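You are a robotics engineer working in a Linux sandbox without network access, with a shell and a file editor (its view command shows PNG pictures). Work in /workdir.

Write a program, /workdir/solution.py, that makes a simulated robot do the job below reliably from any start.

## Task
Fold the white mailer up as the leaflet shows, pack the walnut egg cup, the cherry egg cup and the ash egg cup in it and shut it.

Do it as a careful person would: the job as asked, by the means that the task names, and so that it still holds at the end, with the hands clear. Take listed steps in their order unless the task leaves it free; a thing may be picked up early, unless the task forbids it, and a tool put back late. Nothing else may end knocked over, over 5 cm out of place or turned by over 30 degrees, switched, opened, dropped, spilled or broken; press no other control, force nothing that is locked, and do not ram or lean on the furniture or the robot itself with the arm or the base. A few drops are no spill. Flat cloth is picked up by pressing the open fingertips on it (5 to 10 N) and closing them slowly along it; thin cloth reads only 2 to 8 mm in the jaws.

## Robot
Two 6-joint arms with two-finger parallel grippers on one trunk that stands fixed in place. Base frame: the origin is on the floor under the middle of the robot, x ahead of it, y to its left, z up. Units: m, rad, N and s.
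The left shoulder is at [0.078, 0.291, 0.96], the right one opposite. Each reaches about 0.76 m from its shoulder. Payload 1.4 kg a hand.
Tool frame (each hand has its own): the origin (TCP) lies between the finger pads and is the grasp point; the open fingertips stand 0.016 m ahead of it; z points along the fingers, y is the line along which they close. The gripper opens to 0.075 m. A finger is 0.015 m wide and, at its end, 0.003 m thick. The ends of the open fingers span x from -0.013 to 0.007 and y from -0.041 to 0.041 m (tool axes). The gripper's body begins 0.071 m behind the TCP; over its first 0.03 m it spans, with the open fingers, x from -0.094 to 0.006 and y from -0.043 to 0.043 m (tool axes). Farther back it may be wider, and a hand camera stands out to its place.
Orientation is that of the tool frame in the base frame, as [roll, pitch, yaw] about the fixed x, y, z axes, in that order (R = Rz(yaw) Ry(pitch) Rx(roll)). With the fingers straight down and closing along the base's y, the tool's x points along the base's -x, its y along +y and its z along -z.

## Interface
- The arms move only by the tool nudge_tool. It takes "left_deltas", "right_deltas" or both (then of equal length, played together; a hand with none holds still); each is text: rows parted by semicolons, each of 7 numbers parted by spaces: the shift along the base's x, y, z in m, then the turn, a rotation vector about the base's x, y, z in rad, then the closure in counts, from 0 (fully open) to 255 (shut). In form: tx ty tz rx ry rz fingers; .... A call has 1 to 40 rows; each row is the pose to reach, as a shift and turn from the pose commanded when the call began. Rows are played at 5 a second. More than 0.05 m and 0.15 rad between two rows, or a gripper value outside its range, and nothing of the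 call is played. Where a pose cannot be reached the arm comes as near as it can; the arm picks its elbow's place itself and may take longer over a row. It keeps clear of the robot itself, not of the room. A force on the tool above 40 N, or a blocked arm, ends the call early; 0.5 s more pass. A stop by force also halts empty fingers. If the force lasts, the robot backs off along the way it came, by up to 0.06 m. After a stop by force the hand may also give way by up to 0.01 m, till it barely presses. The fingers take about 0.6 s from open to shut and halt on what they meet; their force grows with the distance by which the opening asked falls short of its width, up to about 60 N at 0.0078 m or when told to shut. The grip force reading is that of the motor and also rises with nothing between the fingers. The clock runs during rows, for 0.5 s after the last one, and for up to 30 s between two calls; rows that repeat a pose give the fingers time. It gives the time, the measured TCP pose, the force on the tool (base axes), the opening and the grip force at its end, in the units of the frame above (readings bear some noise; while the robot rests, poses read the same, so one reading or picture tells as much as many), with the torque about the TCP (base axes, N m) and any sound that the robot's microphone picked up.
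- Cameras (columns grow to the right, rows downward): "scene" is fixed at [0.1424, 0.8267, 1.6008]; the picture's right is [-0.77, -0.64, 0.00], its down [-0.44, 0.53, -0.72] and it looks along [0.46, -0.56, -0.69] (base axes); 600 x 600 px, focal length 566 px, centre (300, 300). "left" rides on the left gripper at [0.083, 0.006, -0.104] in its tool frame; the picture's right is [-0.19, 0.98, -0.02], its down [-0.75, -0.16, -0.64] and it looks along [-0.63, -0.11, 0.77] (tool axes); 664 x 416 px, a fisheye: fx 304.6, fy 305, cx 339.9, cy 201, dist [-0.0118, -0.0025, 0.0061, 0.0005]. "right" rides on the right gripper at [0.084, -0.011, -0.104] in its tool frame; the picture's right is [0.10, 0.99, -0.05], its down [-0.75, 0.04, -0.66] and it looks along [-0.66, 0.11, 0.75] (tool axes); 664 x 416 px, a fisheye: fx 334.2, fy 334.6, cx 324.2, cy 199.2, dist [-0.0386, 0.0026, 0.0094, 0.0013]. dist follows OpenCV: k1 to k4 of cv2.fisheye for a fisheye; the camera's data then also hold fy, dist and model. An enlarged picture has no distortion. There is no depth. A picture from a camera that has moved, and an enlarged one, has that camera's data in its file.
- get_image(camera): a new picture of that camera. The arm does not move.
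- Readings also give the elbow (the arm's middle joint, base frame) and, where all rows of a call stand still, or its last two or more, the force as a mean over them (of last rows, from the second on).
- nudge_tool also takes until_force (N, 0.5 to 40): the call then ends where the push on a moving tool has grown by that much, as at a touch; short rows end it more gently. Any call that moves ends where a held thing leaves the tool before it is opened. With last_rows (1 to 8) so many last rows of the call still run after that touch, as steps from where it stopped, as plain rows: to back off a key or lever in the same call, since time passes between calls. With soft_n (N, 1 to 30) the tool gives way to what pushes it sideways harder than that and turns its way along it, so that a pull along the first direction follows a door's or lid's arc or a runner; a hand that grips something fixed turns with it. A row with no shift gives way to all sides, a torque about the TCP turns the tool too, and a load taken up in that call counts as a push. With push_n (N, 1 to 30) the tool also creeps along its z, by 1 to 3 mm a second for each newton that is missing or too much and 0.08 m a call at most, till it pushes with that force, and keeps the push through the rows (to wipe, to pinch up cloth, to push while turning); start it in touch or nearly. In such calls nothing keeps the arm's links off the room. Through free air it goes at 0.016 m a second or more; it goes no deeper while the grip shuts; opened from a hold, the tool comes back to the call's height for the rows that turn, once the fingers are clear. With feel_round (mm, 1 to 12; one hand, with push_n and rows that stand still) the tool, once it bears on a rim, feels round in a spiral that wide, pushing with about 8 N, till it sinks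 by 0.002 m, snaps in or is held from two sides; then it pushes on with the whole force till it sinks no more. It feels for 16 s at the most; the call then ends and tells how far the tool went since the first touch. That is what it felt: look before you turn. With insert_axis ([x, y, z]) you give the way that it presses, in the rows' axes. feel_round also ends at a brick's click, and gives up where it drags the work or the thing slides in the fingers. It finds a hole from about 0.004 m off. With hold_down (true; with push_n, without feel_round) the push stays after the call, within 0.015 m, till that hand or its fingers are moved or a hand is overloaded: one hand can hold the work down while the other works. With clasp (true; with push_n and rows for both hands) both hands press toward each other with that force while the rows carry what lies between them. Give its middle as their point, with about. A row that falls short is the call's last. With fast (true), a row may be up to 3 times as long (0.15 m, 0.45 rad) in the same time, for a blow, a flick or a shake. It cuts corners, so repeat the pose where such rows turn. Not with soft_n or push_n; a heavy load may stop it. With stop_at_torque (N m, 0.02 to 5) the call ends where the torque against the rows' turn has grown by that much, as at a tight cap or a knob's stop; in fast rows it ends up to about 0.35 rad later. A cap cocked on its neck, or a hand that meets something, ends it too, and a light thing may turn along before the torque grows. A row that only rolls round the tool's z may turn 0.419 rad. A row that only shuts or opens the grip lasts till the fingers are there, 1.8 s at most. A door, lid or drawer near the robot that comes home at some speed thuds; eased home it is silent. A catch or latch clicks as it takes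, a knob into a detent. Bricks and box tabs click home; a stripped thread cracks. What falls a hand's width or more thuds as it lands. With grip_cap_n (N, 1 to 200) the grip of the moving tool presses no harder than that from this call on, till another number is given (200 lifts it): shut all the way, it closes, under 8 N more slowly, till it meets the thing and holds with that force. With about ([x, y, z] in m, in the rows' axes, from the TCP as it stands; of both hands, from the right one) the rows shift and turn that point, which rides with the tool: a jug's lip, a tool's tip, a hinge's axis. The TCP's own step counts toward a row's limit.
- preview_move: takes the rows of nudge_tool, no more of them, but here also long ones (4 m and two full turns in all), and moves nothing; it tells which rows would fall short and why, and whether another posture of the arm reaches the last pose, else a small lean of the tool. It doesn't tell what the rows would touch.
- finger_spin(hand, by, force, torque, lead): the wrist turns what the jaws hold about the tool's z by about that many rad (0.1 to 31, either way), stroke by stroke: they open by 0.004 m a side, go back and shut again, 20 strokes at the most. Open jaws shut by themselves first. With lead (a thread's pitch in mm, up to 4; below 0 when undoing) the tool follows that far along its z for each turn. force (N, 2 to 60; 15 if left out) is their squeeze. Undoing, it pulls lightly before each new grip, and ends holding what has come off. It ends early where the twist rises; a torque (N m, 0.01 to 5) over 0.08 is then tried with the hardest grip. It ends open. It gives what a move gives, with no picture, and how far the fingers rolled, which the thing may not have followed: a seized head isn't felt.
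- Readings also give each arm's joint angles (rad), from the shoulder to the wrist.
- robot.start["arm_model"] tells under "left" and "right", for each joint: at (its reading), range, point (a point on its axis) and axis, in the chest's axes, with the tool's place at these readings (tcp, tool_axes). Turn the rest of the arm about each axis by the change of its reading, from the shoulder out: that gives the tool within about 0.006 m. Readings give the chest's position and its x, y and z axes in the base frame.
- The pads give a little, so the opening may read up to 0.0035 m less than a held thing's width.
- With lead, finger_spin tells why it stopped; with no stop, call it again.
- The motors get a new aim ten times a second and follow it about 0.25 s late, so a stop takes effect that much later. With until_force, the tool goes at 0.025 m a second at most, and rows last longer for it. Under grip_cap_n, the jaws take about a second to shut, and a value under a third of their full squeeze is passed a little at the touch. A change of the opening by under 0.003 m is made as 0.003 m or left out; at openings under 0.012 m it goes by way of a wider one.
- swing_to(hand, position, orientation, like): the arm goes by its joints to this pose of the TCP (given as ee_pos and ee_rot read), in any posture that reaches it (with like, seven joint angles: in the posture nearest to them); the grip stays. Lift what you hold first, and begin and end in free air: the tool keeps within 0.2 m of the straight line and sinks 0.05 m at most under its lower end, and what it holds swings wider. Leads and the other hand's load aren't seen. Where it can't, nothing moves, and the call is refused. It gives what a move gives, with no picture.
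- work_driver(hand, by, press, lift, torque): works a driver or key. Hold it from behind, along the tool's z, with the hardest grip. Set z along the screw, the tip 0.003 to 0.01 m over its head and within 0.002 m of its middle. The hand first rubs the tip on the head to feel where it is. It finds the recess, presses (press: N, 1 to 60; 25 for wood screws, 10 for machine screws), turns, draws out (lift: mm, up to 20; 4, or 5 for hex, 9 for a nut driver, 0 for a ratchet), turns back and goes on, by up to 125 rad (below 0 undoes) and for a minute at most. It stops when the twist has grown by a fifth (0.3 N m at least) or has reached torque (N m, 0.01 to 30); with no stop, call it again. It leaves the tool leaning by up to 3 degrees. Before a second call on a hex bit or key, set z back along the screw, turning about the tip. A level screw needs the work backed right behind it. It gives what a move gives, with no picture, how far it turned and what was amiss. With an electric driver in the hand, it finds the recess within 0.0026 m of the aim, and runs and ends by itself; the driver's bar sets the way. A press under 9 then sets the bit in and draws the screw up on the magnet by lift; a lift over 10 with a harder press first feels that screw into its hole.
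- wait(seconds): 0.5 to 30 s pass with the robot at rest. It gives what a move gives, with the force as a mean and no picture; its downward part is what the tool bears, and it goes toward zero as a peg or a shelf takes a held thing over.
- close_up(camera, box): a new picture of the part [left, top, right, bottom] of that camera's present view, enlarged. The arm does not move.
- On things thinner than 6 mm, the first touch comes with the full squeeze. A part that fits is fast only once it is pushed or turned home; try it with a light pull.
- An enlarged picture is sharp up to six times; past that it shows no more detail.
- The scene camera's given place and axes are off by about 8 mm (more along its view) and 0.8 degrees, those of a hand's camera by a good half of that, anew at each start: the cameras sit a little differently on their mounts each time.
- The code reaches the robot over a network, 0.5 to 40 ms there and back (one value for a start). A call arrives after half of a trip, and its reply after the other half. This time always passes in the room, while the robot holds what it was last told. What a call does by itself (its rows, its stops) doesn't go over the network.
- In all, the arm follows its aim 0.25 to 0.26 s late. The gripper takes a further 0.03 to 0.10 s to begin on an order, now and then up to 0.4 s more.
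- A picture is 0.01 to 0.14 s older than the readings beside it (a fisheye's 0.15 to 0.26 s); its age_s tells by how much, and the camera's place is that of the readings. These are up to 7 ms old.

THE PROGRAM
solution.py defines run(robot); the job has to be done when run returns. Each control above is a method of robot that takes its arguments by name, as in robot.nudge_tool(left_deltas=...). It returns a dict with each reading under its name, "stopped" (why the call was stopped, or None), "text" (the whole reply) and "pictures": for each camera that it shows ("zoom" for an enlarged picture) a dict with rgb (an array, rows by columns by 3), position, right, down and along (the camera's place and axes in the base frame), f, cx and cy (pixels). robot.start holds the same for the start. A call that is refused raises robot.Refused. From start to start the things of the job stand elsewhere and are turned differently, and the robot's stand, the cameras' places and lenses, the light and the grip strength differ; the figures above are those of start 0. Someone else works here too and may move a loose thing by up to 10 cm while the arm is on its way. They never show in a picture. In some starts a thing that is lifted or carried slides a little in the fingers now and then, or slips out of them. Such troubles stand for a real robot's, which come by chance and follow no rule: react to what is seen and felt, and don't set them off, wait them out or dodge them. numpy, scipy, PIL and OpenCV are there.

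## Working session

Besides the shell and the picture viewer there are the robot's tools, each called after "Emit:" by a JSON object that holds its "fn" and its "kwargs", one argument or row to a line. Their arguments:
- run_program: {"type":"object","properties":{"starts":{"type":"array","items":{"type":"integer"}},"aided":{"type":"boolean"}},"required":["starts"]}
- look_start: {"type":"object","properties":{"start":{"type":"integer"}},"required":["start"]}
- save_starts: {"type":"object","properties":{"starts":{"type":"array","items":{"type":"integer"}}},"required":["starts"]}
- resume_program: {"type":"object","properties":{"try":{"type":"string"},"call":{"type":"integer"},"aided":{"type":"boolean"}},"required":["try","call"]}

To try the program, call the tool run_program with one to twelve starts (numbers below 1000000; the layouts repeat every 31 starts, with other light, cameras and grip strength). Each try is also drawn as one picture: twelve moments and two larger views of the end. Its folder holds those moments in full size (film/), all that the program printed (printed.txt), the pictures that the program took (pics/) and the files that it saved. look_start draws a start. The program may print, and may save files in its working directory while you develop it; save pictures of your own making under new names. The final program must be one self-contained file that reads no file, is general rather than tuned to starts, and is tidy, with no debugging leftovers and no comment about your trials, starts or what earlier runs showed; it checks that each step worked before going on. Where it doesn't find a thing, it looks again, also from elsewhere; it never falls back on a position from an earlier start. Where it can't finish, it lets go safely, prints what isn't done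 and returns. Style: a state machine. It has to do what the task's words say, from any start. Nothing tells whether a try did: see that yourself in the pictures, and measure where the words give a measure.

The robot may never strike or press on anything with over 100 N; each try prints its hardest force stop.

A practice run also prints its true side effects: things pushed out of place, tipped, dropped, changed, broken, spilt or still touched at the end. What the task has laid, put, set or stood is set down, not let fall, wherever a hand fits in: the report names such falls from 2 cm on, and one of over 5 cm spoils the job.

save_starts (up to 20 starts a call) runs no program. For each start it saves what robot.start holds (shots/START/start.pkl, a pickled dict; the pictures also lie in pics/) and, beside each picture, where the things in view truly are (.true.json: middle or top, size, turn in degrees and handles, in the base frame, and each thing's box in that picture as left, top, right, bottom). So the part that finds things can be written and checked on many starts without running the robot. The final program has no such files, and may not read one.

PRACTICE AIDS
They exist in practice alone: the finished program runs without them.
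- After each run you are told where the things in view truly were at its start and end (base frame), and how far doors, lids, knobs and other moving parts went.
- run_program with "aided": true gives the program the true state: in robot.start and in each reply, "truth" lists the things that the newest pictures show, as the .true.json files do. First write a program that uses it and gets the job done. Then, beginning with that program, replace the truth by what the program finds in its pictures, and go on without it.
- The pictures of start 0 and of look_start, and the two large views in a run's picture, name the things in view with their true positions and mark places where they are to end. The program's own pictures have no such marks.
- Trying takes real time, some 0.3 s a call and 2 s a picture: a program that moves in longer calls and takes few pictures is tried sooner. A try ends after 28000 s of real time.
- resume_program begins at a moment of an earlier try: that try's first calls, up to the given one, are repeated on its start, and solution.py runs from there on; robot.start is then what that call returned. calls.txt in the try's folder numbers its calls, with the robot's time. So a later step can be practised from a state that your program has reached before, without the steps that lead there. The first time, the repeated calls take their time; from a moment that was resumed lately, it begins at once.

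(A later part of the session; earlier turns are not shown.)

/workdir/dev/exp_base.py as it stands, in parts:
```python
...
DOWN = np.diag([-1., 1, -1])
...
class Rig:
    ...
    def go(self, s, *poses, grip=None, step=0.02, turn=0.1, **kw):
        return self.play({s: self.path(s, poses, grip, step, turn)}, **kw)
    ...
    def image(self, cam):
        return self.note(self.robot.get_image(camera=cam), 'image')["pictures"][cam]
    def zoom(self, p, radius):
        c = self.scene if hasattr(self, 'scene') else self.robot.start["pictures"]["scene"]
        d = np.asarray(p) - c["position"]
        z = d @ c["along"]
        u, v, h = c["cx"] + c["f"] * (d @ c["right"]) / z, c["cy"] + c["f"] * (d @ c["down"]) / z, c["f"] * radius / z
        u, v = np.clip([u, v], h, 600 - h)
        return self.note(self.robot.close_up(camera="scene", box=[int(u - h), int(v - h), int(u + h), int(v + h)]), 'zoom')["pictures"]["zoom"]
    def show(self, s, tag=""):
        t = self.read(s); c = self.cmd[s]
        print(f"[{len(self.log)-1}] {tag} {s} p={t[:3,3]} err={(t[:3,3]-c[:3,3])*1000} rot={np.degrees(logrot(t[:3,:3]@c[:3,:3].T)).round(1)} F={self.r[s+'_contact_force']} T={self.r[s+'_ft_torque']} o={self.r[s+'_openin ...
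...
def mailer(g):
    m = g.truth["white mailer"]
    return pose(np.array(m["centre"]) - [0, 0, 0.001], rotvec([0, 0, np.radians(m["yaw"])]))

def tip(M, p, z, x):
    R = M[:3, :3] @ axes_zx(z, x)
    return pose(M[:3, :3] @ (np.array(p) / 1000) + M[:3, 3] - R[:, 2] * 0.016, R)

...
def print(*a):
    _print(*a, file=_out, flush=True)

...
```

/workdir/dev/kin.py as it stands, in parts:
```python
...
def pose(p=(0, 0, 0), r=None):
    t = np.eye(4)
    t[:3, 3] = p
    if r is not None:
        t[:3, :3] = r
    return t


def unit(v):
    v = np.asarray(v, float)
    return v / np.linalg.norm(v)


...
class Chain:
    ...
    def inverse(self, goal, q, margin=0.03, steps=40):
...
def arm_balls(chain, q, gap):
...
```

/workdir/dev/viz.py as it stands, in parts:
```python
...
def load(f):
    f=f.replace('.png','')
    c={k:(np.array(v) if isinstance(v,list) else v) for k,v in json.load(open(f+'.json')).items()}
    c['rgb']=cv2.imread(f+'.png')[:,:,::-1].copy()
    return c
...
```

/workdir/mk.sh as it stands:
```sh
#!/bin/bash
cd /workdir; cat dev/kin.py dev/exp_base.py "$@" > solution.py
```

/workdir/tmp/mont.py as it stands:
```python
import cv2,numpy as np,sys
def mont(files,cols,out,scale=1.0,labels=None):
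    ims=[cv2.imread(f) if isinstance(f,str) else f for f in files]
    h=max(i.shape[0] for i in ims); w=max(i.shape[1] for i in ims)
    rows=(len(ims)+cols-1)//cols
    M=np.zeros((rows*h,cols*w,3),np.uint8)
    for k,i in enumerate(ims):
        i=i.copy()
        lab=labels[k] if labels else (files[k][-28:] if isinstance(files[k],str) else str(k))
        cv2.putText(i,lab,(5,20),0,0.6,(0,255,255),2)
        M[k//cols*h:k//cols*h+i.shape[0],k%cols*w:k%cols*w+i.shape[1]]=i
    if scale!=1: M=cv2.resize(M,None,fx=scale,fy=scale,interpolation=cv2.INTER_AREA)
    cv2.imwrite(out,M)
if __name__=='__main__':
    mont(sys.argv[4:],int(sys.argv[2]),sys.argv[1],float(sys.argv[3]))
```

View /workdir/tmp/m.png

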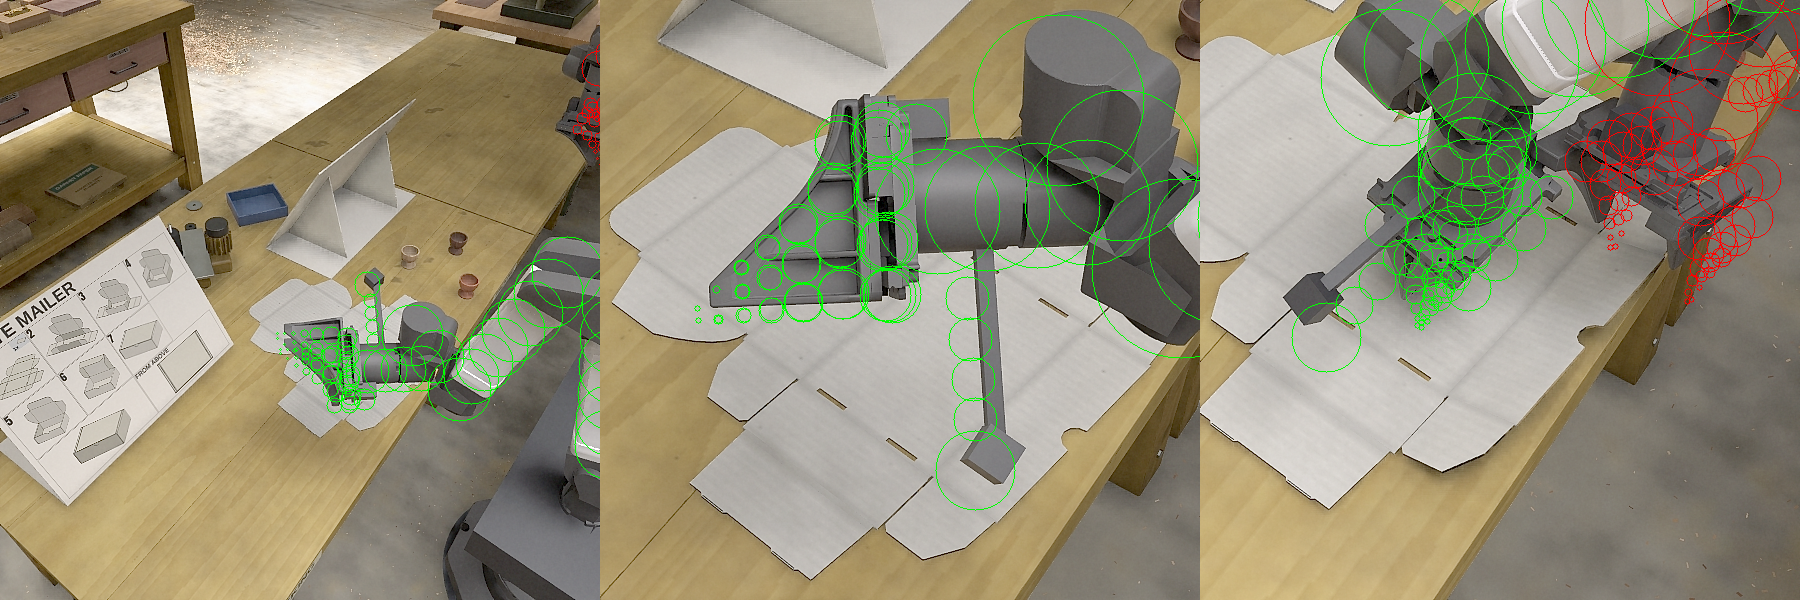

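View /workdir/runs/002_start0/pics/003_zoom.png

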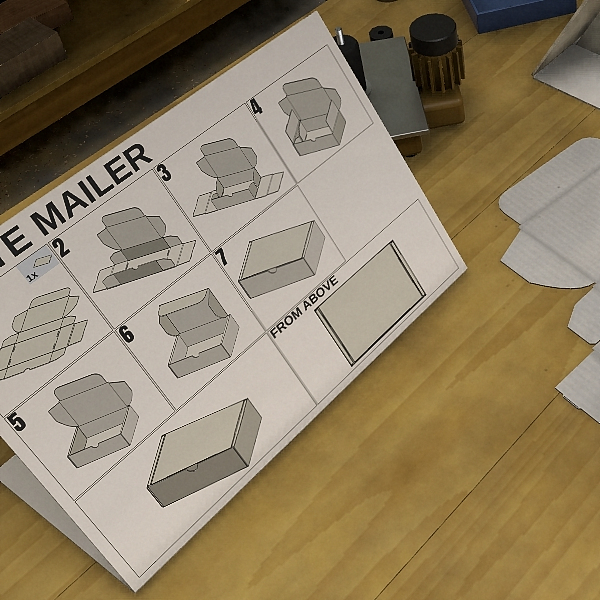

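```bash
cd /workdir
cat > dev/e6.py <<'E'
def experiment(g):
    M = mailer(g)
    g.chain = {s: Chain(g.robot.start, s) for s in ("left", "right")}
    rng = np.random.default_rng(1)
    park = {"left": pose([0.2, 0.62, 1.0], DOWN), "right": pose([0.3, -0.45, 1.0], DOWN)}
    for s, o in (("left", "right"), ("right", "left")):
        g.go(o, park[o], step=0.04)
        c = g.chain[s]
        n = 0
        while n < 22:
            p = np.array([rng.uniform(-200, 200), rng.uniform(-120, 100), rng.uniform(35, 170)])
            z = unit([rng.uniform(-0.8, 0.8), rng.uniform(-0.2, 0.8), -1])
            a = rng.uniform(-np.pi, np.pi)
            T = tip(M, p, z, [np.cos(a), np.sin(a), 0])
            q, e = c.inverse(T, np.array(g.r[s + "_joint angles"])[c.JOINTS], 0.1)
            if e > 1e-3: continue
            cam = np.linalg.inv(M) @ T @ [0.083, 0, -0.104, 1]; d = M[:3, :3].T @ T[:3, :3] @ [-0.64, 0, 0.77]
            if d[2] > -0.5: continue
            hit = cam[:3] - d * cam[2] / d[2]
            if np.hypot(hit[0], hit[1] - 0.03) > 0.13: continue
            if arm_balls(c, q, 75)[:, 0].max() > M[0, 3] + 0.14: continue
            up = g.cmd[s].copy(); up[2, 3] = max(up[2, 3], M[2, 3] + 0.1)
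            g.go(s, up, T, T, T, grip=[0, 255, 128][n % 3], step=0.04, turn=0.14)
            g.image(s); g.show(s)
            n += 1
        up = g.cmd[s].copy(); up[2, 3] = M[2, 3] + 0.22
        g.go(s, up, step=0.04)
    g.go("right", park["right"], step=0.04)
    g.zoom(M[:3, 3] + 0.07 * M[:3, 1], 0.27)
E
./mk.sh dev/e6.py
```

```text
(no output)
```

Emit:
{"fn": "run_program", "kwargs": {
  "starts": [0,7],
  "aided": true
}}

```text
start 0: the program ran to its end; ended at 159 s after 94 calls; force stops 0; side effects: none; picture: runs/014_start0/film.png
truly, at the start (base frame, m): white mailer middle [0.493, 0.183, 0.739], turned -94.0 degrees; walnut egg cup middle [0.516, -0.234, 0.76], turned 70.0 degrees; white mailer inside top [0.497, 0.183, 0.74], turned -94.0 degrees; cherry egg cup middle [0.426, -0.111, 0.76], turned -14.0 degrees; ash egg cup middle [0.579, -0.117, 0.76], turned -13.0 degrees; white mailer front wall middle [0.408, 0.19, 0.739], turned to 0.0 degrees (shut 90.0, open 0.0); white mailer right front ear middle [0.4, 0.076, 0.739], turned to -0.0 degrees (shut 90.0, open 0.0); white mailer left front ear middle [0.417, 0.303, 0.739], turned to -0.0 degrees (shut 90.0, open 0.0); white mailer right outer wall middle [0.484, 0.066, 0.739], turned to 0.0 degrees (shut 90.0, open 0.0); white mailer right wall top middle [0.482, 0.036, 0.739], turned to 0.0 degrees (shut 90.0, open 0.0); white mailer right inner wall middle [0.48, 0.008, 0.739], turned to 0.0 degrees (shut 90.0, open 0.0); white mailer left outer wall middle [0.501, 0.301, 0.739], turned to 0.0 degrees (shut 90.0, open 0.0); white mailer left wall top middle [0.504, 0.33, 0.739], turned to 0.0 degrees (shut 90.0, open 0.0); white mailer back wall middle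 [0.578, 0.177, 0.739], turned to -0.0 degrees (shut 90.0, open 0.0); white mailer right back ear middle [0.568, 0.063, 0.739], turned to 0.0 degrees (shut 90.0, open 0.0); white mailer left inner wall middle [0.506, 0.359, 0.739], turned to 0.0 degrees (shut 90.0, open 0.0)
truly, at the end (base frame, m): white mailer middle [0.493, 0.183, 0.739], turned -94.0 degrees; walnut egg cup middle [0.516, -0.234, 0.76], turned 70.0 degrees; white mailer inside top [0.497, 0.183, 0.74], turned -94.0 degrees; cherry egg cup middle [0.426, -0.111, 0.76], turned -14.0 degrees; ash egg cup middle [0.579, -0.117, 0.76], turned -13.0 degrees
truly, parts that move: white mailer front wall turns from 90 (shut) to 0 (open) degrees: 0 at the start, 0 to 0 on the way, 0 at the end; white mailer right front ear turns from 90 (shut) to 0 (open) degrees: -0 at the start, -0 to -0 on the way, -0 at the end; white mailer left front ear turns from 90 (shut) to 0 (open) degrees: -0 at the start, -0 to -0 on the way, -0 at the end; white mailer right outer wall turns from 90 (shut) to 0 (open) degrees: 0 at the start, 0 to 0 on the way, 0 at the end; white mailer right wall top turns from 90 (shut) to 0 (open) degrees: 0 at the start, 0 to 0 on the way, 0 at the end; white mailer right inner wall turns from 90 (shut) to 0 (open) degrees: 0 at the start, 0 to 0 on the way, 0 at the end; white mailer left outer wall turns from 90 (shut) to 0 (open) degrees: 0 at the start, 0 to 0 on the way, 0 at the end; white mailer left wall top turns from 90 (shut) to 0 (open) degrees: 0 at the start, 0 to 0 on the way, 0 at the end

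start 7: the program ran to its end; ended at 153 s after 94 calls; force stops 0; side effects: none; picture: runs/014_start7/film.png
truly, at the start (base frame, m): white mailer middle [0.395, 0.164, 0.749], turned -96.0 degrees; walnut egg cup middle [0.434, -0.081, 0.77], turned -41.0 degrees; white mailer inside top [0.399, 0.163, 0.75], turned -96.0 degrees; cherry egg cup middle [0.482, -0.319, 0.77], turned 6.0 degrees; ash egg cup middle [0.45, -0.255, 0.77], turned 99.0 degrees; white mailer right front ear middle [0.299, 0.059, 0.749], turned to -0.0 degrees (shut 90.0, open 0.0); white mailer front wall middle [0.31, 0.172, 0.749], turned to 0.0 degrees (shut 90.0, open 0.0); white mailer right outer wall middle [0.382, 0.046, 0.749], turned to 0.0 degrees (shut 90.0, open 0.0); white mailer right wall top middle [0.379, 0.017, 0.749], turned to 0.0 degrees (shut 90.0, open 0.0); white mailer right inner wall middle [0.376, -0.012, 0.749], turned to 0.0 degrees (shut 90.0, open 0.0); white mailer right back ear middle [0.466, 0.041, 0.749], turned to 0.0 degrees (shut 90.0, open 0.0); white mailer back wall middle [0.48, 0.155, 0.749], turned to -0.0 degrees (shut 90.0, open 0.0); white mailer left front ear middle [0.323, 0.286, 0.749], turned to -0.0 degrees (shut 90.0, open 0.0); white mailer left outer wall middle [0.407, 0.281, 0.749], turned to 0.0 degrees (shut 90.0, open 0.0); white mailer left wall top middle [0.41, 0.31, 0.749], turned to 0.0 degrees (shut 90.0, open 0.0); white mailer left back ear middle [0.49, 0.268, 0.749], turned to 0.0 degrees (shut 90.0, open 0.0)
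truly, at the end (base frame, m): white mailer middle [0.395, 0.164, 0.749], turned -96.0 degrees; walnut egg cup middle [0.434, -0.081, 0.77], turned -41.0 degrees; white mailer inside top [0.399, 0.163, 0.75], turned -96.0 degrees; cherry egg cup middle [0.482, -0.319, 0.77], turned 6.0 degrees; ash egg cup middle [0.45, -0.255, 0.77], turned 99.0 degrees; white mailer left inner wall middle [0.413, 0.339, 0.749], turned to 0.0 degrees (shut 90.0, open 0.0); white mailer left front ear middle [0.323, 0.286, 0.749], turned to -0.0 degrees (shut 90.0, open 0.0); white mailer left wall top middle [0.41, 0.31, 0.749], turned to 0.0 degrees (shut 90.0, open 0.0)
truly, parts that move: white mailer right front ear turns from 90 (shut) to 0 (open) degrees: -0 at the start, -0 to -0 on the way, -0 at the end; white mailer front wall turns from 90 (shut) to 0 (open) degrees: 0 at the start, 0 to 0 on the way, 0 at the end; white mailer right outer wall turns from 90 (shut) to 0 (open) degrees: 0 at the start, 0 to 0 on the way, 0 at the end; white mailer right wall top turns from 90 (shut) to 0 (open) degrees: 0 at the start, 0 to 0 on the way, 0 at the end; white mailer right inner wall turns from 90 (shut) to 0 (open) degrees: 0 at the start, 0 to 0 on the way, 0 at the end; white mailer right back ear turns from 90 (shut) to 0 (open) degrees: 0 at the start, 0 to 0 on the way, 0 at the end; white mailer back wall turns from 90 (shut) to 0 (open) degrees: -0 at the start, -0 to -0 on the way, -0 at the end; white mailer left front ear turns from 90 (shut) to 0 (open) degrees: -0 at the start, -0 to -0 on the way, -0 at the end
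```

```bash
cd /workdir && ls runs/014_start0/pics | grep png | tr '\n' ' '; cat runs/014_start0/pics/004_left.json; python3 tmp/mont.py tmp/m.png 3 0.9 $(ls runs/014_start0/pics/*left.png | sed -n 2,4p) $(ls runs/014_start7/pics/*right.png | sed -n 2,4p); python3 - <<'E'
import pickle
s=pickle.load(open('/workdir/shots/0/start.pkl','rb'))
print(s['arm_model']['left'])
print([k for k in s], [k for k in s['pictures']['left']])
E
```

```text
000_left.png 000_right.png 000_scene.png 003_left.png 006_left.png 008_left.png 011_left.png 013_left.png 015_left.png 018_left.png 020_left.png 023_left.png 025_left.png 028_left.png 030_left.png 033_left.png 036_left.png 038_left.png 041_left.png 043_left.png 046_left.png 049_left.png 051_left.png 054_left.png 056_left.png 061_right.png 064_right.png 066_right.png 069_right.png 071_right.png 074_right.png 076_right.png 079_right.png 081_right.png 083_right.png 085_right.png 088_right.png 090_right.png 093_right.png 095_right.png 097_right.png 100_right.png 102_right.png 105_right.png 107_right.png 109_right.png 112_right.png 115_zoom.png {'at': [0.47421, 0.16371, 0.0, 1.54182, 1.43885, 1.56731, 0.47438], 'range': [[-2.58309, 3.01942], [-1.53589, 2.05949], [0.0, 0.0], [0.03491, 3.05433], [-1.53589, 1.53589], [0.03491, 3.10669], [-2.05949, 2.05949]], 'point': [[0.06, 0.3, -0.0409], [0.0778, 0.2908, 0.0], [0.0778, 0.2908, 0.0], [0.1161, 0.2712, 0.2605], [0.3392, 0.1567, 0.287], [0.3742, 0.1388, 0.2129], [0.3389, 0.1567, 0.1777]], 'axis': [[0.0, 0.0, -1.0], [0.4566, 0.8897, 0.0], [0.0, 0.0, 0.0], [0.4566, 0.8897, 0.0], [0.4566, 0.8897, 0.0], [0.8897, -0.4566, -0.0027], [0.004, 0.0018, 1.0]], 'slides': [False, False, False, False, False, False, False], 'tcp': [0.2944, 0.1565, 0.0469], 'tool_axes': [[-1.0, -0.0002, 0.004], [-0.0002, 1.0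, -0.0018], [-0.004, -0.0018, -1.0]]}
['stopped', 'text', 't', 'left_ee_pos', 'left_ee_rot', 'left_contact_force', 'left_ft_torque', 'left_opening', 'left_grasp_force', 'left_joint angles', 'left_elbow', 'right_ee_pos', 'right_ee_rot', 'right_contact_force', 'right_ft_torque', 'right_opening', 'right_grasp_force', 'right_joint angles', 'right_elbow', 'chest position', 'chest axes', 'pictures', 'arm_model'] ['position', 'right', 'down', 'along', 'f', 'cx', 'cy', 'fy', 'dist', 'model', 'age_s', 'rgb']cat: runs/014_start0/pics/004_left.json: No such file or directory
```

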